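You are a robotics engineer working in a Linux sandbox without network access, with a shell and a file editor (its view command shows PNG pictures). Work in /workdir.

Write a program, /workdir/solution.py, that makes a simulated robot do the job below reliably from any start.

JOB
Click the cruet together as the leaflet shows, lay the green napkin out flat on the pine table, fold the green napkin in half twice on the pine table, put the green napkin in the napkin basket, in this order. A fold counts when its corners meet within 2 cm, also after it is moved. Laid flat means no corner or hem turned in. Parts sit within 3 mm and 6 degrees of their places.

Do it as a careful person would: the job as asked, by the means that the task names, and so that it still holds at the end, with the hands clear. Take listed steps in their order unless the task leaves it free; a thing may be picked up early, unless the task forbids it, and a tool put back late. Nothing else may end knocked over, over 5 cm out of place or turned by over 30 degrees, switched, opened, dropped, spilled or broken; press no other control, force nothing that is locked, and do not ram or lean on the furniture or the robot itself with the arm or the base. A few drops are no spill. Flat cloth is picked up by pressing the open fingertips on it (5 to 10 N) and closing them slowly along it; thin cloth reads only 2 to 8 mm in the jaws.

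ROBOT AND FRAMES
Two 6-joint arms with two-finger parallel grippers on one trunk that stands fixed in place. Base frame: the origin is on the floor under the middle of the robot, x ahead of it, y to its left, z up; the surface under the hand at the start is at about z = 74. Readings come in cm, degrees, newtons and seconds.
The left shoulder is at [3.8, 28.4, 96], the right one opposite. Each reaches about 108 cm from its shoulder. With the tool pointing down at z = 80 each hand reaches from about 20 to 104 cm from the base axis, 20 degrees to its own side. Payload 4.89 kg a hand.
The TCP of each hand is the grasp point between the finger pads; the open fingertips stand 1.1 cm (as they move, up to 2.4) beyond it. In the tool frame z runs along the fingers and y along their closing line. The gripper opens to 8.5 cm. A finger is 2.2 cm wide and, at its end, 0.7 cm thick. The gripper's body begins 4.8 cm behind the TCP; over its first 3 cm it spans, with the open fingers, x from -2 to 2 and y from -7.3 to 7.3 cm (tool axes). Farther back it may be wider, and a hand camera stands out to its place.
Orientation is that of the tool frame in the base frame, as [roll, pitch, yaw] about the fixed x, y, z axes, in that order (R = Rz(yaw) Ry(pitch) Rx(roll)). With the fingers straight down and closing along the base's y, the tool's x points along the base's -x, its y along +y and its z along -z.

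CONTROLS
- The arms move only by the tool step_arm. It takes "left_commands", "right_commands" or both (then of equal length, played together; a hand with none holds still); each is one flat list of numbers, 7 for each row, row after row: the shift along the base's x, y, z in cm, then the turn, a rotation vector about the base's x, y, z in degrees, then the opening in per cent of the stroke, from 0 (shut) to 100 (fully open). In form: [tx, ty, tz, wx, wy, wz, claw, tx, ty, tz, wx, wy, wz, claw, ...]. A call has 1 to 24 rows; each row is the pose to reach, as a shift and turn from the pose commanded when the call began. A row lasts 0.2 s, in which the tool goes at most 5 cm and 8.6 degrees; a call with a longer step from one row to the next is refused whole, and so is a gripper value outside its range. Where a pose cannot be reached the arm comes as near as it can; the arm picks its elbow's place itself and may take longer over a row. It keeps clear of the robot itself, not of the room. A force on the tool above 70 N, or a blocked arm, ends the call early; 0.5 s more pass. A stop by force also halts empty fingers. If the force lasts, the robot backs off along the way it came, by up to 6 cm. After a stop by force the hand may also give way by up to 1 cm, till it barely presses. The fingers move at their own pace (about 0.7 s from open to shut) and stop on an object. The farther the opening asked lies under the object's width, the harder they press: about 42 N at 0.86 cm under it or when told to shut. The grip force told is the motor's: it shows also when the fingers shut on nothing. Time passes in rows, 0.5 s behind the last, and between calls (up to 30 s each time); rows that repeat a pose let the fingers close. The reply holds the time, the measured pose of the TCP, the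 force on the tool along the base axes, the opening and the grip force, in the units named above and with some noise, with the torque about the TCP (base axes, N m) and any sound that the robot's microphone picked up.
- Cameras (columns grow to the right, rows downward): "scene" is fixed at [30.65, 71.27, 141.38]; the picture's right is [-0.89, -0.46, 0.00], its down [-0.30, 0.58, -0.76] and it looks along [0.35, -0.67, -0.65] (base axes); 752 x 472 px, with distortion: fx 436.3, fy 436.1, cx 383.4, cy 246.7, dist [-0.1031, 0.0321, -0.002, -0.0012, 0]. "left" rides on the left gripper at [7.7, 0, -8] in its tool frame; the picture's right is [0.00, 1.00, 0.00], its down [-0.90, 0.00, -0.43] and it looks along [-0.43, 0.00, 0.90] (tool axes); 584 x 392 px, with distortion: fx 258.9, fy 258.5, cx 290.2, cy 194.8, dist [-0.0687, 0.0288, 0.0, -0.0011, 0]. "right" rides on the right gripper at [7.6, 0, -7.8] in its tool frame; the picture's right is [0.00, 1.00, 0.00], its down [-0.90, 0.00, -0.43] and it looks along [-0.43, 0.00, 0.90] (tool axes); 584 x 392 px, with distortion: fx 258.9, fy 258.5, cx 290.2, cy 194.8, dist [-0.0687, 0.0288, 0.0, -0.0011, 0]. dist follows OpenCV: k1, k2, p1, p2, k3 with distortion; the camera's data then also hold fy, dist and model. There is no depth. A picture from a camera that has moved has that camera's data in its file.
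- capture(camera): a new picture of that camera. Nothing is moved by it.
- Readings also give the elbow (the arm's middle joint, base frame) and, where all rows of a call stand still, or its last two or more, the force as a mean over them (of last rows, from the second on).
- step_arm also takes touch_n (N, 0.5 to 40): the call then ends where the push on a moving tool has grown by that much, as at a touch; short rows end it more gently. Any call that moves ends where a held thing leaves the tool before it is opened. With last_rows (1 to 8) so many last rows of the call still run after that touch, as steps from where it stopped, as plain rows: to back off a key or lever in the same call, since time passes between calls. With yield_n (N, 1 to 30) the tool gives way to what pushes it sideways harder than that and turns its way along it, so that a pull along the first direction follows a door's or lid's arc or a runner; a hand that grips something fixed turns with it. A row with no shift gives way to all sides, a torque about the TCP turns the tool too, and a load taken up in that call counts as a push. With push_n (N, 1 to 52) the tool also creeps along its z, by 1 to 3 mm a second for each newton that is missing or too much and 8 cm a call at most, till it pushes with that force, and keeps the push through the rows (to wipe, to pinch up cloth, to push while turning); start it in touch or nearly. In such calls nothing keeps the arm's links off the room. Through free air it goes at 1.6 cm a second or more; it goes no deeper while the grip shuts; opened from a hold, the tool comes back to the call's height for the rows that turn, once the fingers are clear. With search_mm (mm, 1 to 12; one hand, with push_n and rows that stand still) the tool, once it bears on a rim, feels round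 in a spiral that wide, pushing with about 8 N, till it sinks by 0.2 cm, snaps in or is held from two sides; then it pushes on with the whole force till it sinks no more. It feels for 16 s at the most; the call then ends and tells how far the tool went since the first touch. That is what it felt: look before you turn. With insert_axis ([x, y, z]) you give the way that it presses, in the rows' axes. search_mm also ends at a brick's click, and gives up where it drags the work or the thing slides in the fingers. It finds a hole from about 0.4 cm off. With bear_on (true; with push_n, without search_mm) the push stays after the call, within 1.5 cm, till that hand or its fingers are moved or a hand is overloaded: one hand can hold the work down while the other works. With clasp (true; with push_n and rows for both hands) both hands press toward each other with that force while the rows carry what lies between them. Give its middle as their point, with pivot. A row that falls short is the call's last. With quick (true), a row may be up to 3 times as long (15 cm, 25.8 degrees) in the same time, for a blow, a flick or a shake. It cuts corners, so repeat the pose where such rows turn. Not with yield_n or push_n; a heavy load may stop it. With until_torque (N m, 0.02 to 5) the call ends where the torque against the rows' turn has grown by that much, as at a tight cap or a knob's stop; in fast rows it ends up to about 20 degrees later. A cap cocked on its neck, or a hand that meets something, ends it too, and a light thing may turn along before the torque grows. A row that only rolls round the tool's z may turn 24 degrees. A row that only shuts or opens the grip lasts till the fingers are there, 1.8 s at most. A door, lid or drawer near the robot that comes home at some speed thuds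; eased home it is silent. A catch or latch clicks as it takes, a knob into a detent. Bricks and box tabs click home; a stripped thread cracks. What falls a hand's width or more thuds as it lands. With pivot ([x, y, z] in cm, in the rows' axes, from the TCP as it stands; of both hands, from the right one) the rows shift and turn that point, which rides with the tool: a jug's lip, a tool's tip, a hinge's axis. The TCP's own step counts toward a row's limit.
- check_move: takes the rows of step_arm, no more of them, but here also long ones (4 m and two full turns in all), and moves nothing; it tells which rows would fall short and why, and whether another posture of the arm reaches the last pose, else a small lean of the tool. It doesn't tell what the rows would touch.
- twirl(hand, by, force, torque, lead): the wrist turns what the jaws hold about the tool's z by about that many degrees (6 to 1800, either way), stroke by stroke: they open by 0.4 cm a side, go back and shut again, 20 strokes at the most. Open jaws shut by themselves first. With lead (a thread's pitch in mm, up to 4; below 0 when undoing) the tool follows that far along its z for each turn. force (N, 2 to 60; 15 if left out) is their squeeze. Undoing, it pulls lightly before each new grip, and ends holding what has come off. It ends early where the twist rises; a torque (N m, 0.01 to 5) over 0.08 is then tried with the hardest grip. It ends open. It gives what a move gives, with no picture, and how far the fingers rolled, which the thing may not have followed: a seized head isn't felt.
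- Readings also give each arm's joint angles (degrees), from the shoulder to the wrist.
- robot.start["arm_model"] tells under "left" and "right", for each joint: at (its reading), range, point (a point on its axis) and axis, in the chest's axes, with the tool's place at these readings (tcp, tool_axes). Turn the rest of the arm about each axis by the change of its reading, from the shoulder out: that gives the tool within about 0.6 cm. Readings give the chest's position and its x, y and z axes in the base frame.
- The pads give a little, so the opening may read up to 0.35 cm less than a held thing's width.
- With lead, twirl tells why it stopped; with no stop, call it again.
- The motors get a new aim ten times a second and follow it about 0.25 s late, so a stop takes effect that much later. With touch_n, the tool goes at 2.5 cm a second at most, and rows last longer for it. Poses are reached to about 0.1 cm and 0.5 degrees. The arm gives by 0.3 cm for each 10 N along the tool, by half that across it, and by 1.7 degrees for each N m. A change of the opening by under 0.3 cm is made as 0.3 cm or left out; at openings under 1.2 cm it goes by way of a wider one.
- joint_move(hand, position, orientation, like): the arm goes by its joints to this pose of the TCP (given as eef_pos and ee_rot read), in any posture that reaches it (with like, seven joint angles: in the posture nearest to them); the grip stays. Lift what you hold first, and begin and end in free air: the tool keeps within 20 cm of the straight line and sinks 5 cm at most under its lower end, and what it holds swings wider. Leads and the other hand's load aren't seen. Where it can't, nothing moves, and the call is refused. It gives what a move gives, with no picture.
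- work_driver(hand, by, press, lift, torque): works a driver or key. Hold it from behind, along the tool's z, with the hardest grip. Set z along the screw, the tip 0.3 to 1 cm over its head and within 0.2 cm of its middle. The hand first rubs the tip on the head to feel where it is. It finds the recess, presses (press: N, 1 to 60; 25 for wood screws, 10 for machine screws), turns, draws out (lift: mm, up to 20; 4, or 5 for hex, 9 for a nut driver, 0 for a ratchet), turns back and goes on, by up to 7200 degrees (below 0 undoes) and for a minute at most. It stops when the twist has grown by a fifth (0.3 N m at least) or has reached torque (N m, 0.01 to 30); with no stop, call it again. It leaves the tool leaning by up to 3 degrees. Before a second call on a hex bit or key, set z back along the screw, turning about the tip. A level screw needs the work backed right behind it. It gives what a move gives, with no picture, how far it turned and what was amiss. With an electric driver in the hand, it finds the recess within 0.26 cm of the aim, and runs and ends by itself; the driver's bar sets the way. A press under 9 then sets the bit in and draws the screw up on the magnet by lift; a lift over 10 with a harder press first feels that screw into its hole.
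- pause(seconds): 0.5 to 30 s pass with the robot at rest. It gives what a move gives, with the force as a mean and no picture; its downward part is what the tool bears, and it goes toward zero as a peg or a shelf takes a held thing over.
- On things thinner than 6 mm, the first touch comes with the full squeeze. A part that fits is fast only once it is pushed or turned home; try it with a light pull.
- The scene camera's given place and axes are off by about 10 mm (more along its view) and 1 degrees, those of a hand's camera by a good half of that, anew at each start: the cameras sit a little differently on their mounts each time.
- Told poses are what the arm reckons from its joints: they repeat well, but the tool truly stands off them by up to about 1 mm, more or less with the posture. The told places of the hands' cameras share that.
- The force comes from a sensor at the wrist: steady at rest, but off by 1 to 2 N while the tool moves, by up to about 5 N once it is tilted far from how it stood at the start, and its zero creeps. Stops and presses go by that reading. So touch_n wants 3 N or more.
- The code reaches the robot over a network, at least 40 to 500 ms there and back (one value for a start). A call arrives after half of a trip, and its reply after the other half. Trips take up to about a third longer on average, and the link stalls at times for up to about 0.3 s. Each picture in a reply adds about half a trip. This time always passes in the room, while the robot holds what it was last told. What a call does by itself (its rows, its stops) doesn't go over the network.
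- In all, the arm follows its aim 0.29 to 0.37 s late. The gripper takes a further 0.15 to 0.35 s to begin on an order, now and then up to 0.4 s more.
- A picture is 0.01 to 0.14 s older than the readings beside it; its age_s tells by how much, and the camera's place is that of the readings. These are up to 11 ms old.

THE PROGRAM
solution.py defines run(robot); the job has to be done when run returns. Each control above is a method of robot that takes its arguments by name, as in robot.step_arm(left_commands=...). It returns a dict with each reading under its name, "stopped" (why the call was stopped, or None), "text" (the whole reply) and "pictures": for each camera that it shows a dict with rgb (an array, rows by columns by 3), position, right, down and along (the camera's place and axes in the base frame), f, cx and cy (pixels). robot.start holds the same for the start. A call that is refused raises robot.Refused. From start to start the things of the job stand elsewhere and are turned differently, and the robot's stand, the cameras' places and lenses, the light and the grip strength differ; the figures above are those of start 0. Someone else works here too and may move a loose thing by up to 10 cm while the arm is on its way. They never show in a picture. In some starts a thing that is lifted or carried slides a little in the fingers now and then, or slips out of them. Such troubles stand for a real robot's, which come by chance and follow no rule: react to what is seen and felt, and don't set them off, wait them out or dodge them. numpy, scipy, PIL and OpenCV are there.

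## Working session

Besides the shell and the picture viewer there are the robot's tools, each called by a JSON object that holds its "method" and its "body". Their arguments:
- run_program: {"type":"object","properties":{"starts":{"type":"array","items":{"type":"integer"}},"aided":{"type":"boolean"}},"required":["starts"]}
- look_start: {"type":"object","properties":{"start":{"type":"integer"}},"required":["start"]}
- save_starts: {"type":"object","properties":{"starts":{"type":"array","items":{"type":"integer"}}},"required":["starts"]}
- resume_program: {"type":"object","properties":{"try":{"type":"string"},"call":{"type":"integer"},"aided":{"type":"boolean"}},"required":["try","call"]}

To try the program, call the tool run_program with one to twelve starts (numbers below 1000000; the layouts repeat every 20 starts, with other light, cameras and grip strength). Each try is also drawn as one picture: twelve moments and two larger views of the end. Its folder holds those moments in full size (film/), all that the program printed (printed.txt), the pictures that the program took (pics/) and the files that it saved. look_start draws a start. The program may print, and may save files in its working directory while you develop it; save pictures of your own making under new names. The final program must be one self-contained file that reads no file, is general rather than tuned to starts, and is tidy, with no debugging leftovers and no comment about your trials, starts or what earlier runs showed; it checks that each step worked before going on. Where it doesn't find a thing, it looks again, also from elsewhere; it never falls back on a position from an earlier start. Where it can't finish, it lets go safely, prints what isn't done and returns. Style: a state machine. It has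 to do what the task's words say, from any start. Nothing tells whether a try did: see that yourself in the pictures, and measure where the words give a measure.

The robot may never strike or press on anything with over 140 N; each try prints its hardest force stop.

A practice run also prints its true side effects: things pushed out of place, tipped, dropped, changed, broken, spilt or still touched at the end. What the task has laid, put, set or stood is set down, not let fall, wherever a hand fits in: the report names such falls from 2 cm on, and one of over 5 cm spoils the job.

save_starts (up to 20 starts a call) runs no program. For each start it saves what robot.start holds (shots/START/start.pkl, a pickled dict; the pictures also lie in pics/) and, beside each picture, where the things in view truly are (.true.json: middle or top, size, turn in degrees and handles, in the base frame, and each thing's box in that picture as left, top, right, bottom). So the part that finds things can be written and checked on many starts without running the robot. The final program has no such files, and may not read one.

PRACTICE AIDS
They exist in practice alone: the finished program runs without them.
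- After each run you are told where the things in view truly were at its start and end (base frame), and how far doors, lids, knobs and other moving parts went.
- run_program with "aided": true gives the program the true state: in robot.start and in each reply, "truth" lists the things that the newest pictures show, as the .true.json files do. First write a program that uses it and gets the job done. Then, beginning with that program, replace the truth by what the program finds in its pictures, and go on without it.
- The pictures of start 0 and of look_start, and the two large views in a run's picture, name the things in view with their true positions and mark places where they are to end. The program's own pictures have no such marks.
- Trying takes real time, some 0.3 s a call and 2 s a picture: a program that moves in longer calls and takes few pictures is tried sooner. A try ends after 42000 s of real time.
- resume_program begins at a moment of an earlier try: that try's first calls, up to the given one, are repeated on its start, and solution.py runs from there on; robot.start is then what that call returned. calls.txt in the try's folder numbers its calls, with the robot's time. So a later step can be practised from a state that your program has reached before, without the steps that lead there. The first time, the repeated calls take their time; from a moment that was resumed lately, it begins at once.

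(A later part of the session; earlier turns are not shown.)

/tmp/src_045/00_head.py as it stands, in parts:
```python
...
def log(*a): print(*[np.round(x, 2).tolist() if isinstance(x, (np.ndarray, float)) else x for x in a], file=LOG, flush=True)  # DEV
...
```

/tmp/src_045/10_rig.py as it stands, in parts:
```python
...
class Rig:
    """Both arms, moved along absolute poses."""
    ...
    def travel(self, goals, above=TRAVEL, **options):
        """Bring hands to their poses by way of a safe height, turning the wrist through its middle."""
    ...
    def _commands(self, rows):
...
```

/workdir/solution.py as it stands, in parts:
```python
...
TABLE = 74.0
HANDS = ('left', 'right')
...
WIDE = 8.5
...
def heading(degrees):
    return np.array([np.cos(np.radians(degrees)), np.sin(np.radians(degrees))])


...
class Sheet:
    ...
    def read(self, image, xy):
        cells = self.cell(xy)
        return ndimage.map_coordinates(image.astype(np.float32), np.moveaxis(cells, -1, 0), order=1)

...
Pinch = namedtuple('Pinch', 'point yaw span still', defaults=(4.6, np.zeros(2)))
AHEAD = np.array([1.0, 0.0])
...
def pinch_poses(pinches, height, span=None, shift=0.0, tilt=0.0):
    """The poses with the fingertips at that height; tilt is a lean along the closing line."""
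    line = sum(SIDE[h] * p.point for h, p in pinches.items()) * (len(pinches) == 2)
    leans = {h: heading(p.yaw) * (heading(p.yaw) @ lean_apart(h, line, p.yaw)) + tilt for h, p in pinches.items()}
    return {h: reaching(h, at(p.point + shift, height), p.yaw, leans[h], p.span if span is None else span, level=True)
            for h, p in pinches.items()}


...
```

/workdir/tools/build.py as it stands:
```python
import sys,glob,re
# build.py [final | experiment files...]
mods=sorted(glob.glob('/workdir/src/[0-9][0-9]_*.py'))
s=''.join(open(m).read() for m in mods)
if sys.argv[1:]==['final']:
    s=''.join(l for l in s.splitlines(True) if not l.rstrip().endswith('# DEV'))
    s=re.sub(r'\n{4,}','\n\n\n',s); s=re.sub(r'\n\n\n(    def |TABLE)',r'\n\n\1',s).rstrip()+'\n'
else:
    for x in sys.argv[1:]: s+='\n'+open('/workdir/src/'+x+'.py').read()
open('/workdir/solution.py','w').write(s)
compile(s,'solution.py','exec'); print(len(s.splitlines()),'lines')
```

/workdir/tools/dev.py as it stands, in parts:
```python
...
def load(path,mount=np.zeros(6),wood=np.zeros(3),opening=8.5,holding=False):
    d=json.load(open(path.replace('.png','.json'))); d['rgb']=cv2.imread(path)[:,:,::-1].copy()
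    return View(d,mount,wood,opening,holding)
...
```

```bash
cd /workdir && cat src/50_cloth_vision.py src/00_head.py; sed -n 1,206p src/30_scene.py
```

```text
# ---------------------------------------------------------------- seeing the napkin

SIZE = 30.0
FLAT = 29.3  # the napkin's side as it lies


def is_green(tone, sigma=1.0):
    return blur(tone[..., 1] - np.maximum(tone[..., 0], tone[..., 2] - 0.48), sigma) > 0.31


def disc(radius):
    return cv2.getStructuringElement(cv2.MORPH_ELLIPSE, (2 * int(round(radius)) + 1,) * 2)


def morph(mask, operation, radius):
    return cv2.morphologyEx(mask.astype(np.uint8), operation, disc(radius)) > 0


def largest(mask):
    labels, count = ndimage.label(mask)
    return labels == 1 + np.argmax(np.bincount(labels.ravel())[1:]) if count else mask > 0


def green_patch(views, sheet, edge):
    """The places on the table that the napkin roughly covers."""
    green = is_green(mean_tone(views, sheet.points(TABLE + 0.5)), 0.6)
    return sheet.xy[largest(morph(green & in_reach(sheet.xy, edge, 48), cv2.MORPH_CLOSE, 1.5 / sheet.step))]


def local_mean(image, weights, sigma, spare=1e-9):
    small = lambda layer: cv2.resize(np.float32(layer), None, fx=0.25, fy=0.25, interpolation=cv2.INTER_AREA)
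    mean = blur(small(image * weights), sigma / 4) / (blur(small(weights), sigma / 4) + spare)
    return cv2.resize(mean, image.shape[::-1])


class Outline:
    """The napkin's outline on a level, as points at even steps, anticlockwise.
    It is followed over the table's edge for as far as `beyond`."""

    STEP = 0.25

    def __init__(self, views, centre, edge, z=TABLE + 0.2, beyond=0.0):
        self.views = views
        self.sheet = sheet = Sheet(centre, 30, 0.125)
        cells = 1 / sheet.step
        samples = [view.sample(sheet.points(z)) for view in views]
        checks = [morph(seen & is_green(tone), cv2.MORPH_CLOSE, 1.5 * cells) for tone, seen in samples]
        green = largest(np.any(checks, axis=0) & in_reach(sheet.xy, edge, 48))
        on_table = sheet.xy[..., 0] > edge
        near = ndimage.binary_fill_holes(morph(green, cv2.MORPH_DILATE, 1.3 * cells)) & on_table
        core = morph(near, cv2.MORPH_ERODE, 2.3 * cells)
        near |= ~on_table & (sheet.xy[..., 0] > edge - beyond) & near[np.argmax(on_table[:, 0]) + int(cells)]
        cloth, known, weave = near.copy(), ~near, 0j * near
        for (tone, seen), checked in zip(samples, checks):
            if not (seen & core).any():
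                continue
            # Glare pales the wood as much as the white checks are, so a place is judged against the table round it.
            cool = blur(tone[..., 1:].mean(-1) - tone[..., 0], 1.0)
            wood, woven = local_mean(cool, seen & on_table & ~near, cells, 0.002), local_mean(cool, seen & core, 2 * cells)
            pale = cool - wood > np.maximum(0.38 * (woven - wood), 0.27 * woven)
            pale &= morph(checked | ~seen, cv2.MORPH_DILATE, 1.3 * cells)
            lit = blur(tone[..., 1], 1.0) > local_mean(tone[..., 1], seen & core, 1.5 * cells) - 0.7
            cloth &= ~seen | ((pale | checked) & (on_table | lit))
            known |= seen
            bend = blur(tone[..., 0], 0.5 * cells)
            for _ in range(2):
                bend = np.gradient(bend, axis=0) + 1j * np.gradient(bend, axis=1)
            weave += morph(seen, cv2.MORPH_ERODE, cells) * bend ** 2 / (np.abs(bend) + 1e-6)
        cloth = morph(morph(cloth & known, cv2.MORPH_OPEN, 0.15 * cells), cv2.MORPH_CLOSE, 0.9 * cells)
        self.mask = ndimage.binary_fill_holes(largest(cloth))
        self.area = self.mask.sum() * sheet.step ** 2
        self.whole = self.area > 40 and not (morph(self.mask, cv2.MORPH_DILATE, 2) & ~known).any()
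        if self.area > 40:
            self._trace(weave * morph(self.mask, cv2.MORPH_ERODE, 0.8 * cells))

    def _trace(self, weave):
        sheet = self.sheet
        self.depth = ndimage.distance_transform_edt(self.mask) * sheet.step
        rim = cv2.findContours(self.mask.astype(np.uint8), cv2.RETR_EXTERNAL, cv2.CHAIN_APPROX_NONE)[0][0]
        rim = ndimage.gaussian_filter1d(sheet.place(rim[:, 0, ::-1]) @ [1, 1j], 1.5, mode='wrap')
        way = np.r_[0, np.cumsum(np.abs(np.roll(rim, -1) - rim))]
        rim = np.interp(np.arange(0, way[-1], self.STEP), way, np.r_[rim, rim[0]])
        self.points = np.column_stack([rim.real, rim.imag])

        def ahead(length):
            return np.roll(rim, -int(length / self.STEP))

        self.turn = np.angle((ahead(2.5) - ahead(0.5)) / (ahead(-0.5) - ahead(-2.5)), deg=True)
        tangent = np.exp(1j * np.angle(ahead(1.25) - ahead(-1.25)))
        inside = rim + 1.5j * tangent
        parts = [sheet.read(blur(part, 1.1 / sheet.step), np.column_stack([inside.real, inside.imag]))
                 for part in (weave.real, weave.imag, np.abs(weave))]
        self.hemlike = np.clip(((parts[0] + 1j * parts[1]) / tangent ** 4).real / (0.7 * parts[2] + 1e-6), -1, 1)

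    def fit(self):
        """The corners of a rectangle laid on the outline, anticlockwise from the near right one."""
        rim = self.points @ [1, 1j]
        chords = np.roll(rim, -16) - rim
        axis = np.exp(0.25j * np.angle((chords ** 4).sum()))
        local, along = rim / axis, chords / axis
        sides = [np.median((local / out).real[(along / out).imag > 0.7 * np.abs(along)]) for out in (1, 1j, -1, -1j)]
        middle = (sides[0] - sides[2] + 1j * (sides[1] - sides[3])) / 2
        self.extent = np.array([sides[0] + sides[2], sides[1] + sides[3]])
        length, width = self.extent
        corners = axis * (middle + np.array([-1 - 1j, 1 - 1j, 1 + 1j, -1 + 1j]).view(float).reshape(4, 2) @ [length / 2, 0.5j * width])
        return np.column_stack([corners.real, corners.imag])

    def corners(self):
        """The points that stand out farthest toward the rectangle's corners."""
        ideal = self.fit()
        outward = [unit(ideal[k] - ideal[k - 1]) + unit(ideal[k] - ideal[k - 3]) for k in range(4)]
        return self.points[np.argmax(self.points @ np.transpose(outward), axis=0)]

    def nearest(self, point):
        return self.points[np.argmin(np.linalg.norm(self.points - point, axis=1))]

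    def cornerness(self):
        """At the outline's sharp bends, how much they look like the napkin's own corners; elsewhere 0."""
        legs = ndimage.uniform_filter1d(self.hemlike, 10, mode='wrap')
        woven = np.minimum(np.roll(legs, 10), np.roll(legs, -10)).clip(0, 1)
        turn = ndimage.gaussian_filter1d(self.turn, 2, mode='wrap')
        peaks = turn == ndimage.maximum_filter1d(turn, 17, mode='wrap')
        return peaks * ((turn - 35) / 40).clip(0, 1) * (0.3 + 0.7 * woven)

    def grip_at(self, index, sense):
        """Where to pinch next to a point of the outline, and the way from there along the hem."""
        start, first, last = (self.points[(index + sense * steps) % len(self.points)] for steps in (0, 4, 24))
        way = unit(last - first)
        inward = sense * across(way)
        for along, inside in sorted(product((3.3, 3.9, 4.5, 5.1), (1.2, 1.7, 2.2, 2.8)), key=sum):
            point = start + along * way + ((first - start) @ inward + inside) * inward
            if self.sheet.read(self.depth, np.array([point - 2.3 * way, point + 2.3 * way])).min() > 0.6:
                break
        return point, way

    def agreement(self, point, radius, z):
        """How alike two pictures show the cloth round a point, if it lies at that height."""
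        sheet = Sheet(point, radius, 0.1)
        (first, seen), (second, also_seen) = (view.sample(sheet.points(z)) for view in self.views[-2:])
        patch = seen & also_seen & (np.linalg.norm(sheet.xy - point, axis=-1) < radius)
        return np.corrcoef(blur(first[..., 0], 2)[patch], blur(second[..., 0], 2)[patch])[0, 1] if patch.sum() > 100 else 1.0

    def level(self):
        """The height at which the cloth lies in the middle of the outline."""
        return max(TABLE + np.arange(-0.3, 3.6, 0.1), key=lambda z: self.agreement(self.fit().mean(0), 4.5, z))

    def faults(self):
        """For each corner of the fitted rectangle: by how much it is blunt, and how far the side before it strays."""
        ideal, blunt, astray = self.fit(), [], []
        for k in range(4):
            side = ideal[k - 1] - ideal[k]
            along, inward = ((self.points - ideal[k]) @ np.array([unit(side), unit(ideal[k - 3] - ideal[k])]).T).T
            legs = [np.median(np.r_[b[(np.abs(a - 5) < 2) & (np.abs(b) < 3)], 0]) for a, b in ((along, inward), (inward, along))]
            blunt.append(((along + inward).min() - sum(legs)) / np.sqrt(2))
            astray.append(np.abs(inward[(along > 2) & (along < norm(side) - 2) & (inward < 6)]).max(initial=0))
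        return np.array(blunt), np.array(astray)

    def flaws(self):
        """For a napkin that is nearly flat, the places where a corner or hem is turned in or curled up; otherwise None."""
        points = self.corners()
        sides = np.linalg.norm(points - np.roll(points, 1, axis=0), axis=1)
        log('FLAT?', round(self.area / 900, 3), self.extent, 'sides', sides)  # DEV
        if self.area < 0.927 * SIZE ** 2 or self.extent.min() < SIZE - 1.7 or sides.min() < SIZE - 7:
            return None
        (blunt, astray), level = self.faults(), self.level()
        lying = np.array([self.agreement(point + 1.3 * unit(points.mean(0) - point), 1.3, level + 0.05) for point in points])
        log('LYING', lying, level, 'blunt', blunt, 'astray', astray)  # DEV
        middles = (points + np.roll(points, 1, axis=0)) / 2
        return [*points[(blunt > 0.95) | (lying < 0.8)], *middles[(astray > 0.85) | (sides < SIZE - 2.9)]]

    def is_folded(self, length, floor=TABLE):
        """Whether it lies low on that floor as a neat rectangle of that length and half the napkin's width."""
        (blunt, astray), level = self.faults(), self.level() - floor
        misfit = self.extent - [length, FLAT / 2]
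        log('FOLDED?', self.extent, 'blunt', blunt, 'astray', astray, 'level', level)  # DEV
        rounded = 1.6 if length > FLAT / 2 else 1.1  # the corners of two layers droop at the table's edge
        return -1.3 < misfit.min() and misfit.max() < 0.8 and blunt.max() < rounded and astray.max() < 0.65 and level < 0.95
"""Click the cruet together, lay the napkin flat, fold it twice and put it in the basket.

Lengths are in cm, angles in degrees and forces in N, all in the robot's base frame.
"""
from collections import Counter, namedtuple
from itertools import combinations, permutations, product

import cv2
import numpy as np
from scipy import ndimage
from scipy.optimize import least_squares
from scipy.spatial import cKDTree
from scipy.spatial.transform import Rotation

LOG = open('log.txt', 'w')  # DEV
def log(*a): print(*[np.round(x, 2).tolist() if isinstance(x, (np.ndarray, float)) else x for x in a], file=LOG, flush=True)  # DEV
TRUTH = {}  # DEV

TABLE = 74.0
HANDS = ('left', 'right')
SIDE = {'left': 1, 'right': -1}
WIDE = 8.5
UP = np.array([0.0, 0.0, 1.0])


class Trouble(Exception):
    """A step cannot be finished."""


def unit(v):
    v = np.asarray(v, float)
    return v / max(np.linalg.norm(v), 1e-9)


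def norm(v):
    return float(np.linalg.norm(v))


def heading(degrees):
    return np.array([np.cos(np.radians(degrees)), np.sin(np.radians(degrees))])


def bearing(v):
    return float(np.degrees(np.arctan2(v[1], v[0])))


def across(v):
    """The plane vector v, turned a quarter to the left."""
    return np.array([-v[1], v[0]])


def at(xy, z):
    return np.array([xy[0], xy[1], z], float)


def wrap(degrees, period=360):
    return (degrees + period / 2) % period - period / 2




# ---------------------------------------------------------------- the table and what stands on it

BRIGHT = (1 / 3, 1 / 3, 1 / 3)
BLUE = (-1.0, 0.0, 1.0)
WOODY = (0.3, 1.5, -0.8)


def wood_tone(view):
    """The colour that the table's wood has in this camera."""
    red, green, blue = view.tone[view.clear > 0].T
    warm = (red > green) & (green > blue + 0.1) & (green > np.median(green))
    if warm.sum() < 2000:
        raise Trouble('the table is not in view')
    return np.array([np.median(channel[warm]) for channel in (red, green, blue)])


def find_mount(views):
    """The error of a camera's mount, from points that its pictures have in common."""
    sift = cv2.SIFT_create(nfeatures=1500, contrastThreshold=0.015)
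    found = []
    for view in views:
        view.remount(np.zeros(6))
        grey = cv2.cvtColor(view.rgb, cv2.COLOR_RGB2GRAY)
        grey = np.clip(grey * (230 / np.percentile(grey, 95)), 0, 255).astype(np.uint8)
        keys, looks = sift.detectAndCompute(grey, view.clear)
        if len(keys) > 10:
            found.append((view, view.local_rays([key.pt for key in keys]), looks))

    def miss(a, rays_a, b, rays_b):
        """By how many pixels two rays miss each other, and the height at which they pass."""
        rays_a, rays_b = rays_a @ a.axes.T, rays_b @ b.axes.T
        normal = np.cross(rays_a, rays_b)
        sine = np.linalg.norm(normal, axis=1)
        depth = (np.cross(b.origin - a.origin, rays_b) * normal).sum(1) / sine ** 2
        gap = normal @ (b.origin - a.origin) / sine
        return gap * a.matrix[0, 0] / np.maximum(depth, 10), a.origin[2] + depth * rays_a[:, 2]

    ties = []
    for (a, rays_a, looks_a), (b, rays_b, looks_b) in combinations(found, 2):
        pairs = [(m.queryIdx, m.trainIdx) for m, rival in cv2.BFMatcher().knnMatch(looks_a, looks_b, k=2)
                 if m.distance < 0.8 * rival.distance]
        i, j = np.array(pairs, int).reshape(-1, 2).T
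        gap, height = miss(a, rays_a[i], b, rays_b[j])
        sound = (np.abs(gap) < 25) & (height > TABLE - 6) & (height < TABLE + 16)
        ties.append((a, rays_a[i[sound]], b, rays_b[j[sound]]))

    def misses(mount):
        for view in views:
            view.remount(mount)
        return np.concatenate([miss(*tie)[0] for tie in ties] + [mount / 2])

    mount = np.zeros(6)
    for scale in (4.0, 1.5, 0.5):
        mount = least_squares(misses, mount, loss='cauchy', f_scale=scale).x
    agreeing = (np.abs(misses(mount)) < 1).sum()
    log('mount', mount, agreeing)  # DEV
    return mount if agreeing > 150 else None


def find_table_edge(views):
    """The x of the table's front edge."""
    sheet = Sheet((45.0, -10.0), 35.0, 0.125)
    edges = Edges(views, sheet, TABLE, WOODY, faint=1.0)
    strength = ndimage.gaussian_filter1d(-edges.field[..., 0].sum(1) / (edges.weight.sum(1) + 80), 1.5)
    row = int(np.argmax(strength))
    log('edge', sheet.place([row, 0])[0], strength[row])  # DEV
    return float(sheet.place([row, 0])[0]) if strength[row] > 0.17 else None


class Box(namedtuple('Box', 'length width top hue centre yaw', defaults=(None, None))):
    """A rectangular rim; hue tells whether its floor is bluer (1) or redder (-1) than the table."""

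    def gap(self, xy):
        """How far points lie outside the rim; inside it, below 0."""
        axis = heading(self.yaw)
        out = np.abs((np.asarray(xy) - self.centre) @ np.array([axis, across(axis)]).T) - [self.length / 2, self.width / 2]
        return np.linalg.norm(np.maximum(out, 0), axis=-1) + np.minimum(out.max(-1), 0)

    def posts(self):
        return [(self.centre + point, 0.3, self.top) for point in rectangle(self.length, self.width, self.yaw)[0][::4]]


BASKET = Box(21.6, 21.6, TABLE + 4.0, -1)
TRAY = Box(24.0, 14.0, TABLE + 1.2, 1)


def in_reach(xy, edge, depth=42):
    """Whether places lie on the part of the table where the work is done."""
    return (xy[..., 0] > edge + 0.5) & (xy[..., 0] < edge + depth)


def find_box(views, box, edge, near, within):
    """Where the box stands on the table, or None."""
    def best(centre, half, step, yaws):
        sheet = Sheet(centre, half + norm([box.length, box.width]) / 2, step)
        rim = Edges(views, sheet, box.top, BLUE if box.hue > 0 else None, faint=0.12)
        tone, size = mean_tone(views, sheet.points(box.top)), int(0.8 * box.width / step)
        blueness = colour(tone)[..., 1]
        floor = np.minimum(cv2.blur(box.hue * np.minimum(blueness, 2 - 3 * blueness), (size, size)), 0.15)
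        floor -= 1.5 * cv2.blur(np.float32(is_green(tone, 0.5)), (size, size))
        allowed = (np.abs(sheet.xy - centre).max(-1) <= half) & in_reach(sheet.xy, edge)
        floor = np.where(allowed, 1.5 * floor, -9)
        return max((sheet.peak(floor + rim.match(rectangle(box.length, box.width, yaw))) + (yaw,) for yaw in yaws),
                   key=lambda found: found[1])

    turn = 45 if box.length == box.width else 90
    centre, _, yaw = best(np.asarray(near), within, 0.5, np.arange(-turn, turn, 4))
    centre, score, yaw = best(centre, 1.0, 0.15, yaw + np.arange(-3, 3.1, 1))
    log('box', box.width, centre, yaw, score)  # DEV
    return box._replace(centre=centre, yaw=float(yaw)) if score > 0.6 else None


def mean_tone(views, points):
    tones, seen = zip(*(view.sample(points) for view in views))
    seen = np.array(seen, np.float32)[..., None]
    return (np.array(tones) * seen).sum(0) / np.maximum(seen.sum(0), 1e-3)


def colour(tone):
    """Lightness, blueness and redness."""
    return np.stack([tone.mean(-1), tone[..., 2] - tone[..., 0], tone[..., 0] - tone[..., 1]], -1)


# ---------------------------------------------------------------- seeing the cruet

# face: radius and height of the circle that a part shows from above; hues: the range of its colour;
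# hold: how high over its foot the fingertips take it; rest and rim: the heights of its seat.
Part = namedtuple('Part', 'name width height face hues hold socket rest rim snaps')
WHITE = ((-0.25, 0.2, -0.4), (1.2, 0.8, 0.03))
BLACK = ((-3.0, -0.05, -0.4), (-0.4, 0.9, 0.12))
PICKS = ((-2.0, -1.0, 0.05), (-0.35, -0.05, 0.8))
BROWN = ((-1.0, -0.6, 0.08), (-0.1, 0.0, 0.45))
PLATE, RING, TUBE = TABLE + 1.2, TABLE + 2.3, TABLE + 3.0
SALT = Part('salt pot', 3.0, 5.0, (1.32, 4.35), WHITE, 2.6, 'white', PLATE, RING, False)
PEPPER = Part('pepper pot', 3.0, 5.0, (1.32, 4.35), BLACK, 2.6, 'black', PLATE, RING, False)
WHITE_TOP = Part('white top', 3.5, 1.4, (1.73, 1.25), WHITE, 0.3, 'white', PLATE + 4.1, PLATE + 5, True)
BLACK_TOP = Part('black top', 3.5, 1.4, (1.73, 1.25), BLACK, 0.3, 'black', PLATE + 4.1, PLATE + 5, True)
HOLDER = Part('pick holder', 3.0, 5.5, (1.37, 4.35), PICKS, 2.4, 'red', PLATE, RING, False)
HANDLE = Part('handle', 2.2, 12.0, (1.08, 11.5), BROWN, 9.6, 'centre', PLATE, TUBE, True)
PARTS = (SALT, PEPPER, WHITE_TOP, BLACK_TOP, HOLDER, HANDLE)
STAND_RADIUS, SOCKET_CIRCLE = 5.8, 3.6


def find_part(views, part, foot, near, within, allowed=None):
    """Where an upright part stands with its foot at that height, and how well it matches there."""
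    radius, height = part.face
    step = 0.04 if within < 2 else 0.12
    sheet = Sheet(near, within + radius + 0.5, step)
    score = Edges(views, sheet, foot + height, faint=0.7 if within < 2 else 0.25).match(circle(radius))
    low, high = np.array(part.hues)
    misfits = []
    for view in views:
        tone, seen = view.sample(sheet.points(foot + height))
        hues = blur(colour(tone), 0.4 * radius / step)
        misfits.append(np.where(seen, (np.maximum(low - hues, 0) + np.maximum(hues - high, 0)).sum(-1), np.nan))
    misfits = np.sort(np.array(misfits), axis=0)
    counted = np.isfinite(misfits).sum(0)
    misfit = np.take_along_axis(misfits, (np.maximum(counted, 1)[None] - 1) // 2, 0)[0]
    score = score - 2 * np.nan_to_num(misfit, nan=1.0)
    inside = np.linalg.norm(sheet.xy - near, axis=-1) <= within
    return sheet.peak(np.where(inside & (allowed(sheet.xy) if allowed else True), score, -9))


def find_disc(views, edge, near, within):
    """The stand's blue disc, or None."""
    sheet = Sheet(near, within + STAND_RADIUS + 1, 0.2)
    score = Edges(views, sheet, PLATE - 0.2, BLUE, faint=0.4).match(circle(STAND_RADIUS))
    centre, score = sheet.peak(score * in_reach(sheet.xy, edge))
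    log('disc', centre, score)  # DEV
    return centre if score > 0.4 else None


def find_sockets(views, centre, filled):
    """The middle of the stand and its sockets by colour. filled: the part that each one shows on top."""
    sheet = Sheet(centre, STAND_RADIUS + 1.5, 0.04)
    disc = Edges(views, sheet, PLATE - 0.2, BLUE, faint=1.5).match(circle(STAND_RADIUS))
    tube = -Edges(views, sheet, TUBE - 0.1, BRIGHT, faint=1.5).match(circle(0.48))
    walls = Edges(views, sheet, RING - 0.1, BRIGHT, faint=1.5)
    faces = [Edges(views, sheet, part.rest + part.face[1], faint=0.7).match(circle(part.face[0]))
             for name, part in filled.items() if name != 'centre']
    ring = np.max([walls.match(circle(1.9)) - walls.match(circle(1.57))] * (len(faces) < 3) + faces, axis=0)
    centres = Sheet(centre, 0.5, 0.04).xy.reshape(-1, 1, 2)
    angles = np.arange(0, 120, 0.5)
    score = sheet.read(2 * disc + tube, centres) + sum(
        sheet.read(ring, centres + SOCKET_CIRCLE * heading(angles + turn).T) for turn in (0, 120, 240))
    i, j = np.unravel_index(np.argmax(score), score.shape)
    centre = centres[i, 0]
    places = [centre + SOCKET_CIRCLE * heading(angles[j] + turn) for turn in (0, 120, 240)]

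    def likeness(name, place):
        part = filled.get(name)
        radius, z = (0.8 * part.face[0], part.rest + part.face[1]) if part else (0.7, PLATE)
        samples = [view.sample(np.column_stack([circle(radius, place)[0], np.full(90, z)])) for view in views]
        hues = [colour(tone[seen]) for tone, seen in samples if seen.any()]
        if not hues:
            return 0.0
        light, _, red = np.percentile(np.vstack(hues), [[25], [50], [75]], axis=0)[:, 0].diagonal()
        return {'red': 3 * red, 'white': light - red, 'black': -light - red}[name]

    names = ('red', 'white', 'black')
    table = [[likeness(name, place) for place in places] for name in names]
    order = max(permutations(range(3)), key=lambda order: sum(row[k] for row, k in zip(table, order)))
    log('sockets', centre, angles[j], score[i, j], order, np.array(table))  # DEV
    return {'centre': centre, **{name: places[k] for name, k in zip(names, order)}}
```

```bash
cd /workdir && cat > /tmp/ik.py <<'E'
import pickle,numpy as np
from scipy.spatial.transform import Rotation as R
from scipy.optimize import least_squares
s=pickle.load(open('/workdir/shots/0/start.pkl','rb'))
def fk(h,q,pts=False):
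    m=s['arm_model'][h]; T=np.eye(4); P=[]
    for a,p,q0,qq in zip(m['axis'],m['point'],m['at'],q):
        a=np.array(a,float); p=np.array(p,float); M=np.eye(4)
        P.append(T[:3,:3]@p+T[:3,3]+[0,0,96])
        M[:3,:3]=R.from_rotvec(a*(qq-q0),degrees=True).as_matrix(); M[:3,3]=p-M[:3,:3]@p; T=T@M
    pos=T[:3,:3]@m['tcp']+T[:3,3]+[0,0,96]; rot=T[:3,:3]@np.array(m['tool_axes']).T
    return (pos,rot,P) if pts else (pos,rot)
def ik(h,pos,rot,q0=None):
    q0=np.array(s['arm_model'][h]['at'] if q0 is None else q0,float)
    def f(q):
        p,r=fk(h,q); return np.r_[p-pos,20*R.from_matrix(r@rot.T).as_rotvec(),q[2]]
    r=least_squares(f,q0); return r.x,np.abs(r.fun).max()
E
cat > /tmp/t1.py <<'E'
exec(open('/tmp/ik.py').read())
import os; os.chdir('/tmp')
exec(open('/workdir/solution.py').read())
def stage(pinches,ahead,height,T,span=WIDE):
    middle = np.array([ahead, TABLE + height]) + span / 2 * heading(T)
    return pinch_poses(pinches, middle[1], span, middle[0] * AHEAD, T * AHEAD)
for yr,yl in ((-14.9,-2.9),(-12.4,-.4),(-9.5,2.5),(-7,5)):
  for T in (35,30,25):
    pinches={'left':Pinch(np.array([31.5,yl]),-90.,0.),'right':Pinch(np.array([31.5,yr]),90.,0.)}
    for a,hh in ((-4.8,5),(-4.8,-2.8),(-.3,-2.8)):
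        st=stage(pinches,a,hh,T)
        out=[]
        for h in HANDS:
            q=None
            p0,r0=fk(h,s['arm_model'][h]['at'])
            for sh in np.linspace(.1,1,10):
                rr=R.from_rotvec(sh*R.from_matrix(st[h].rot@r0.T).as_rotvec()).as_matrix()@r0
                q,e=ik(h,p0+sh*(st[h].pos-p0),rr,q)
            out.append((st[h].pos.round(1).tolist(),q[[0,1,3,4,5,6]].round().tolist(),round(e,2)))
        print(yr,T,a,hh,*out)
E
python3 /tmp/t1.py; sed -n 366,373p runs/045_start110/log.txt | cut -c1-250; ls runs/045_start110 | head; grep -n "^26[3-5]" runs/045_start110/calls.txt | cut -c1-400
```

```text
-14.9 35 -4.8 5 ([29.6, -2.8, 82.4], [60.0, 25.0, 132.0, 180.0, 118.0, -36.0], np.float64(0.0)) ([29.6, -15.0, 82.4], [40.0, 19.0, 159.0, 208.0, 109.0, -55.0], np.float64(0.0))
-14.9 35 -4.8 -2.8 ([29.6, -2.8, 74.6], [60.0, 39.0, 132.0, 193.0, 118.0, -36.0], np.float64(0.0)) ([29.6, -15.0, 74.6], [40.0, 46.0, 157.0, 234.0, 109.0, -55.0], np.float64(0.0))
-14.9 35 -0.3 -2.8 ([34.1, -2.8, 74.6], [55.0, 40.0, 129.0, 194.0, 116.0, -41.0], np.float64(0.0)) ([34.1, -15.0, 74.6], [34.0, 44.0, 154.0, 230.0, 106.0, -61.0], np.float64(0.0))
-14.9 30 -4.8 5 ([29.8, -2.8, 82.1], [58.0, 23.0, 131.0, 175.0, 113.0, -37.0], np.float64(0.0)) ([29.8, -15.0, 82.1], [37.0, 14.0, 158.0, 198.0, 105.0, -57.0], np.float64(0.0))
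-14.9 30 -4.8 -2.8 ([29.8, -2.8, 74.3], [58.0, 37.0, 131.0, 188.0, 113.0, -37.0], np.float64(0.0)) ([29.8, -15.0, 74.3], [37.0, 41.0, 157.0, 225.0, 105.0, -57.0], np.float64(0.0))
-14.9 30 -0.3 -2.8 ([34.3, -2.8, 74.3], [53.0, 38.0, 129.0, 189.0, 111.0, -42.0], np.float64(0.0)) ([34.3, -15.0, 74.3], [31.0, 39.0, 153.0, 221.0, 102.0, -62.0], np.float64(0.0))
-14.9 25 -4.8 5 ([30.1, -2.8, 81.9], [55.0, 22.0, 131.0, 170.0, 108.0, -38.0], np.float64(0.0)) ([30.1, -15.0, 81.9], [34.0, 10.0, 156.0, 189.0, 101.0, -58.0], np.float64(0.0))
-14.9 25 -4.8 -2.8 ([30.1, -2.8, 74.1], [55.0, 35.0, 131.0, 184.0, 108.0, -38.0], np.float64(0.0)) ([30.1, -15.0, 74.1], [34.0, 36.0, 156.0, 215.0, 101.0, -58.0], np.float64(0.0))
-14.9 25 -0.3 -2.8 ([34.6, -2.8, 74.1], [51.0, 36.0, 128.0, 183.0, 107.0, -42.0], np.float64(0.0)) ([34.6, -15.0, 74.1], [29.0, 35.0, 152.0, 211.0, 99.0, -63.0], np.float64(0.0))
-12.4 35 -4.8 5 ([29.6, -0.3, 82.4], [58.0, 24.0, 136.0, 183.0, 117.0, -38.0], np.float64(0.0)) ([29.6, -12.5, 82.4], [44.0, 18.0, 155.0, 203.0, 111.0, -51.0], np.float64(0.0))
-12.4 35 -4.8 -2.8 ([29.6, -0.3, 74.6], [58.0, 38.0, 135.0, 197.0, 117.0, -38.0], np.float64(0.0)) ([29.6, -12.5, 74.6], [44.0, 43.0, 154.0, 225.0, 111.0, -51.0], np.float64(0.0))
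-12.4 35 -0.3 -2.8 ([34.1, -0.3, 74.6], [53.0, 39.0, 133.0, 198.0, 115.0, -43.0], np.float64(0.0)) ([34.1, -12.5, 74.6], [38.0, 42.0, 151.0, 224.0, 108.0, -57.0], np.float64(0.0))
-12.4 30 -4.8 5 ([29.8, -0.3, 82.1], [56.0, 22.0, 135.0, 178.0, 112.0, -39.0], np.float64(0.0)) ([29.8, -12.5, 82.1], [41.0, 14.0, 154.0, 194.0, 107.0, -53.0], np.float64(0.0))
-12.4 30 -4.8 -2.8 ([29.8, -0.3, 74.3], [56.0, 36.0, 135.0, 192.0, 112.0, -39.0], np.float64(0.0)) ([29.8, -12.5, 74.3], [41.0, 38.0, 153.0, 218.0, 107.0, -53.0], np.float64(0.0))
-12.4 30 -0.3 -2.8 ([34.3, -0.3, 74.3], [51.0, 37.0, 133.0, 192.0, 110.0, -44.0], np.float64(0.0)) ([34.3, -12.5, 74.3], [36.0, 38.0, 150.0, 215.0, 104.0, -58.0], np.float64(0.0))
-12.4 25 -4.8 5 ([30.1, -0.3, 81.9], [53.0, 20.0, 134.0, 173.0, 108.0, -40.0], np.float64(0.0)) ([30.1, -12.5, 81.9], [38.0, 11.0, 153.0, 186.0, 102.0, -54.0], np.float64(0.0))
-12.4 25 -4.8 -2.8 ([30.1, -0.3, 74.1], [53.0, 34.0, 135.0, 187.0, 108.0, -40.0], np.float64(0.0)) ([30.1, -12.5, 74.1], [38.0, 34.0, 153.0, 210.0, 102.0, -54.0], np.float64(0.0))
-12.4 25 -0.3 -2.8 ([34.6, -0.3, 74.1], [48.0, 35.0, 132.0, 187.0, 106.0, -44.0], np.float64(0.0)) ([34.6, -12.5, 74.1], [33.0, 34.0, 149.0, 207.0, 100.0, -59.0], np.float64(0.0))
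-9.5 35 -4.8 5 ([29.6, 2.6, 82.4], [56.0, 22.0, 140.0, 187.0, 116.0, -40.0], np.float64(0.0)) ([29.6, -9.6, 82.4], [48.0, 19.0, 151.0, 197.0, 113.0, -47.0], np.float64(0.0))
-9.5 35 -4.8 -2.8 ([29.6, 2.6, 74.6], [56.0, 38.0, 140.0, 202.0, 116.0, -40.0], np.float64(0.0)) ([29.6, -9.6, 74.6], [48.0, 40.0, 150.0, 217.0, 113.0, -47.0], np.float64(0.0))
-9.5 35 -0.3 -2.8 ([34.1, 2.6, 74.6], [50.0, 39.0, 137.0, 203.0, 114.0, -45.0], np.float64(0.0)) ([34.1, -9.6, 74.6], [42.0, 40.0, 147.0, 217.0, 110.0, -53.0], np.float64(0.0))
-9.5 30 -4.8 5 ([29.8, 2.6, 82.1], [53.0, 20.0, 140.0, 181.0, 111.0, -41.0], np.float64(0.0)) ([29.8, -9.6, 82.1], [45.0, 16.0, 150.0, 190.0, 108.0, -49.0], np.float64(0.0))
-9.5 30 -4.8 -2.8 ([29.8, 2.6, 74.3], [53.0, 36.0, 139.0, 197.0, 111.0, -41.0], np.float64(0.0)) ([29.8, -9.6, 74.3], [45.0, 37.0, 149.0, 211.0, 108.0, -49.0], np.float64(0.0))
-9.5 30 -0.3 -2.8 ([34.3, 2.6, 74.3], [48.0, 36.0, 137.0, 197.0, 109.0, -46.0], np.float64(0.0)) ([34.3, -9.6, 74.3], [40.0, 37.0, 146.0, 209.0, 106.0, -54.0], np.float64(0.0))
-9.5 25 -4.8 5 ([30.1, 2.6, 81.9], [51.0, 18.0, 139.0, 176.0, 107.0, -42.0], np.float64(0.0)) ([30.1, -9.6, 81.9], [43.0, 13.0, 149.0, 183.0, 104.0, -50.0], np.float64(0.0))
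-9.5 25 -4.8 -2.8 ([30.1, 2.6, 74.1], [51.0, 33.0, 139.0, 191.0, 107.0, -42.0], np.float64(0.0)) ([30.1, -9.6, 74.1], [43.0, 33.0, 149.0, 203.0, 104.0, -50.0], np.float64(0.0))
-9.5 25 -0.3 -2.8 ([34.6, 2.6, 74.1], [46.0, 34.0, 136.0, 191.0, 105.0, -47.0], np.float64(0.0)) ([34.6, -9.6, 74.1], [37.0, 34.0, 145.0, 202.0, 102.0, -55.0], np.float64(0.0))
-7 35 -4.8 5 ([29.6, 5.1, 82.4], [53.0, 21.0, 144.0, 190.0, 115.0, -42.0], np.float64(0.0)) ([29.6, -7.1, 82.4], [51.0, 20.0, 147.0, 193.0, 114.0, -44.0], np.float64(0.0))
-7 35 -4.8 -2.8 ([29.6, 5.1, 74.6], [53.0, 38.0, 143.0, 207.0, 115.0, -42.0], np.float64(0.0)) ([29.6, -7.1, 74.6], [51.0, 39.0, 146.0, 212.0, 114.0, -44.0], np.float64(0.0))
-7 35 -0.3 -2.8 ([34.1, 5.1, 74.6], [48.0, 39.0, 141.0, 208.0, 113.0, -48.0], np.float64(0.0)) ([34.1, -7.1, 74.6], [45.0, 40.0, 143.0, 211.0, 112.0, -50.0], np.float64(0.0))
-7 30 -4.8 5 ([29.8, 5.1, 82.1], [51.0, 18.0, 143.0, 184.0, 110.0, -43.0], np.float64(0.0)) ([29.8, -7.1, 82.1], [48.0, 17.0, 146.0, 187.0, 110.0, -46.0], np.float64(0.0))
-7 30 -4.8 -2.8 ([29.8, 5.1, 74.3], [51.0, 36.0, 143.0, 201.0, 110.0, -43.0], np.float64(0.0)) ([29.8, -7.1, 74.3], [48.0, 36.0, 146.0, 205.0, 110.0, -46.0], np.float64(0.0))
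-7 30 -0.3 -2.8 ([34.3, 5.1, 74.3], [45.0, 36.0, 140.0, 201.0, 108.0, -49.0], np.float64(0.0)) ([34.3, -7.1, 74.3], [43.0, 36.0, 143.0, 205.0, 107.0, -51.0], np.float64(0.0))
-7 25 -4.8 5 ([30.1, 5.1, 81.9], [48.0, 16.0, 142.0, 178.0, 106.0, -45.0], np.float64(0.0)) ([30.1, -7.1, 81.9], [46.0, 15.0, 145.0, 181.0, 105.0, -47.0], np.float64(0.0))
-7 25 -4.8 -2.8 ([30.1, 5.1, 74.1], [48.0, 33.0, 142.0, 195.0, 106.0, -45.0], np.float64(0.0)) ([30.1, -7.1, 74.1], [46.0, 33.0, 145.0, 199.0, 105.0, -47.0], np.float64(0.0))
-7 25 -0.3 -2.8 ([34.6, 5.1, 74.1], [43.0, 34.0, 139.0, 194.0, 104.0, -50.0], np.float64(0.0)) ([34.6, -7.1, 74.1], [41.0, 34.0, 142.0, 198.0, 103.0, -52.0], np.float64(0.0))
box 14.0 [45.35, -50.15] 2.0 1.09
STATE check_overhang 531.1 263
OVERHANG [1.51, 1.75]
FOLDED? [29.39, 14.58] blunt [0.21, 0.46, 0.14, 0.26] astray [0.34, 0.21, 0.15, 0.16] level 0.1
STATE fold_again 531.1 263
#264 t=537.3 l [29.59, -2.91, 82.43] F[0.7, 0.5, -1.1] w8.5 g0.2 r [29.64, -14.9, 83.7] F[-0.5, 1.8, -2.8] w8.5 g0.0  fell short 
#265 t=538.5 l [29.58, -2.94, 82.43] F[0.5, 0.4, -1.0] w8.5 g0.0 r [29.6, -14.93, 83.7] F[-0.3, 1.4, -2.7] w8.5 g0.0  fell short 
#266 t=542.9 l [43.21, 4.17, 108.18] F[0.6, 0.3, 0.0] w8.5 g0.1 r [43.24, -19.75, 108.17] F[-0.3, 0.4, -0.7] w8.5 g0.1   
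cal.pkl
calls.txt
film
film.png
log.txt
pics
printed.txt
solution.py
263:263 537.3 s step_arm
264:264 538.5 s step_arm
265:265 542.9 s step_arm
```

```bash
cd /workdir && cat > src/x32.py <<'E'
def run(robot):
    rig = Rig(robot)
    def stage(pinches, ahead, height, T, span=WIDE):
        middle = np.array([ahead, TABLE + height]) + span / 2 * heading(T)
        return pinch_poses(pinches, middle[1], span, middle[0] * AHEAD, T * AHEAD)
    def P(yr, edge=31.5):
        return {'left': Pinch(np.array([edge, yr + 12]), -90., 0.), 'right': Pinch(np.array([edge, yr]), 90., 0.)}
    log(rig.travel(stage(P(-9), -4.8, 14, 35), above=TABLE + 25))
    for yr in (-12, -13, -14, -15, -16, -17, -18):
        for T in (35, 30, 25):
            for back in (-4.8, -3.6):
                p = P(yr)
                rows = [stage(p, a, h, T) for a, h in ((back, 12), (back, 8), (back, 5), (back, 2), (back, 0), (back, -2.8), (-0.3, -2.8), (-0.4, 0.4))]
                r = robot.check_move(**rig._commands(rows))
                log(yr, T, back, r['text'][:330].replace('\n', ' | '))
E
python3 tools/build.py x32
```

```text
1891 lines
```

{"method": "run_program", "body": {"starts": [110]}}

```text
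start 110: the program ran to its end; ended at 22 s after 43 calls; force stops 0; side effects: none; picture: runs/046_start110/film.png
truly, at the start (base frame, cm): cruet stand middle [44.6, -28.6, 75.5], turned 63.0 degrees; cruet salt pot middle [45.5, -53.6, 76.9], turned -88.0 degrees; cruet pepper pot middle [45.2, -46.8, 76.9], turned -88.0 degrees; pick holder middle [53.0, -53.3, 77.1], turned -88.0 degrees; cruet handle middle [52.7, -46.5, 80.4], turned -88.0 degrees; white cruet top middle [37.8, -47.1, 75.1], turned -88.0 degrees; black cruet top middle [38.0, -53.9, 75.1], turned -88.0 degrees; green napkin middle [47.0, -6.8, 75.6], its own corners [[57.2, -3.8, 75.0], [53.3, -14.8, 74.1], [51.8, -14.6, 77.2], [32.0, -1.1, 74.1]], 38% lying open; pine table top [72.5, -35.5, 74.0], turned -90.0 degrees; linen basket top [45.6, 13.7, 74.5], turned -92.0 degrees; cruet tray middle [45.4, -50.2, 75.7], turned -88.0 degrees; napkin basket middle [45.6, 13.7, 76.0], turned -92.0 degrees
truly, at the end (base frame, cm): cruet stand middle [44.6, -28.6, 75.5], turned 63.0 degrees; cruet salt pot middle [45.5, -53.6, 76.9], turned -88.0 degrees; cruet pepper pot middle [45.2, -46.8, 76.9], turned -88.0 degrees; pick holder middle [53.0, -53.3, 77.1], turned -88.0 degrees; cruet handle middle [52.7, -46.5, 80.4], turned -88.0 degrees; white cruet top middle [37.8, -47.1, 75.1], turned -88.0 degrees; black cruet top middle [38.0, -53.9, 75.1], turned -88.0 degrees; green napkin middle [47.0, -6.8, 75.6], its own corners [[57.2, -3.8, 75.0], [53.3, -14.8, 74.1], [51.8, -14.6, 77.2], [32.0, -1.1, 74.1]], 38% lying open; pine table top [72.5, -35.5, 74.0], turned -90.0 degrees; linen basket top [45.6, 13.7, 74.5], turned -92.0 degrees; napkin basket middle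 [45.6, 13.7, 76.0], turned -92.0 degrees
```

```bash
cd /workdir && cut -c1-380 runs/046_start110/log.txt
```

```text
#2 t=3.9 l [29.52, 3.03, 91.37] F[-0.4, -0.1, -0.8] w8.5 g0.1 r [29.51, -9.08, 91.43] F[-0.1, 1.4, -2.3] w8.5 g0.0   
None
-12 35 -4.8 every row is in reach
-12 35 -3.6 every row is in reach
-12 30 -4.8 every row is in reach
-12 30 -3.6 every row is in reach
-12 25 -4.8 every row is in reach
-12 25 -3.6 every row is in reach
-13 35 -4.8 every row is in reach
-13 35 -3.6 every row is in reach
-13 30 -4.8 every row is in reach
-13 30 -3.6 every row is in reach
-13 25 -4.8 every row is in reach
-13 25 -3.6 every row is in reach
-14 35 -4.8 every row is in reach
-14 35 -3.6 every row is in reach
-14 30 -4.8 every row is in reach
-14 30 -3.6 every row is in reach
-14 25 -4.8 every row is in reach
-14 25 -3.6 every row is in reach
-15 35 -4.8 every row is in reach
-15 35 -3.6 every row is in reach
-15 30 -4.8 every row is in reach
-15 30 -3.6 every row is in reach
-15 25 -4.8 every row is in reach
-15 25 -3.6 every row is in reach
-16 35 -4.8 right hand would fall short: row 2, 3, 4, 5, 6, 7, 8 (row 2: the arm would meet the robot's body; short by 1.8 cm and 0.0 degrees; another posture of the arm reaches the last pose)
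-16 35 -3.6 right hand would fall short: row 3, 4, 5, 6, 7, 8 (row 3: the arm would meet the robot's body; short by 3.3 cm and 0.0 degrees; another posture of the arm reaches the last pose)
-16 30 -4.8 right hand would fall short: row 3, 4, 5, 6, 7 (row 3: the arm would meet the robot's body; short by 1.6 cm and 0.0 degrees; another posture of the arm reaches the last pose)
-16 30 -3.6 every row is in reach
-16 25 -4.8 every row is in reach
-16 25 -3.6 every row is in reach
-17 35 -4.8 right hand would fall short: row 2, 3, 4, 5, 6, 7, 8 (row 2: the arm would meet the robot's body; short by 3.6 cm and 0.0 degrees; another posture of the arm reaches the last pose)
-17 35 -3.6 right hand would fall short: row 2, 3, 4, 5, 6, 7, 8 (row 2: the arm would meet the robot's body; short by 2.8 cm and 0.0 degrees; another posture of the arm reaches the last pose)
-17 30 -4.8 right hand would fall short: row 2, 3, 4, 5, 6, 7, 8 (row 2: the arm would meet the robot's body; short by 1.1 cm and 0.0 degrees; another posture of the arm reaches the last pose)
-17 30 -3.6 right hand would fall short: row 3, 4, 5, 6, 7, 8 (row 3: the arm would meet the robot's body; short by 2.8 cm and 0.0 degrees; another posture of the arm reaches the last pose)
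-17 25 -4.8 right hand would fall short: row 3, 4, 5, 6, 7 (row 3: the arm would meet the robot's body; short by 0.8 cm and 0.0 degrees; another posture of the arm reaches the last pose)
-17 25 -3.6 every row is in reach
-18 35 -4.8 right hand would fall short: row 1, 2, 3, 4, 5, 6, 7, 8 (row 1: the arm would meet the robot's body; short by 0.7 cm and 0.0 degrees; another posture of the arm reaches the last pose)
-18 35 -3.6 right hand would fall short: row 1, 2, 3, 4, 5, 6, 7, 8 (row 1: the arm would meet the robot's body; short by 0.3 cm and 0.0 degrees; another posture of the arm reaches the last pose)
-18 30 -4.8 right hand would fall short: row 2, 3, 4, 5, 6, 7, 8 (row 2: the arm would meet the robot's body; short by 2.6 cm and 0.0 degrees; another posture of the arm reaches the last pose)
-18 30 -3.6 right hand would fall short: row 2, 3, 4, 5, 6, 7, 8 (row 2: the arm would meet the robot's body; short by 1.8 cm and 0.0 degrees; another posture of the arm reaches the last pose)
-18 25 -4.8 right hand would fall short: row 3, 4, 5, 6, 7, 8 (row 3: the arm would meet the robot's body; short by 2.8 cm and 0.0 degrees; another posture of the arm reaches the last pose)
-18 25 -3.6 right hand would fall short: row 3, 4, 5, 6, 7, 8 (row 3: the arm would meet the robot's body; short by 1.4 cm and 0.0 degrees; another posture of the arm reaches the last pose)
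```

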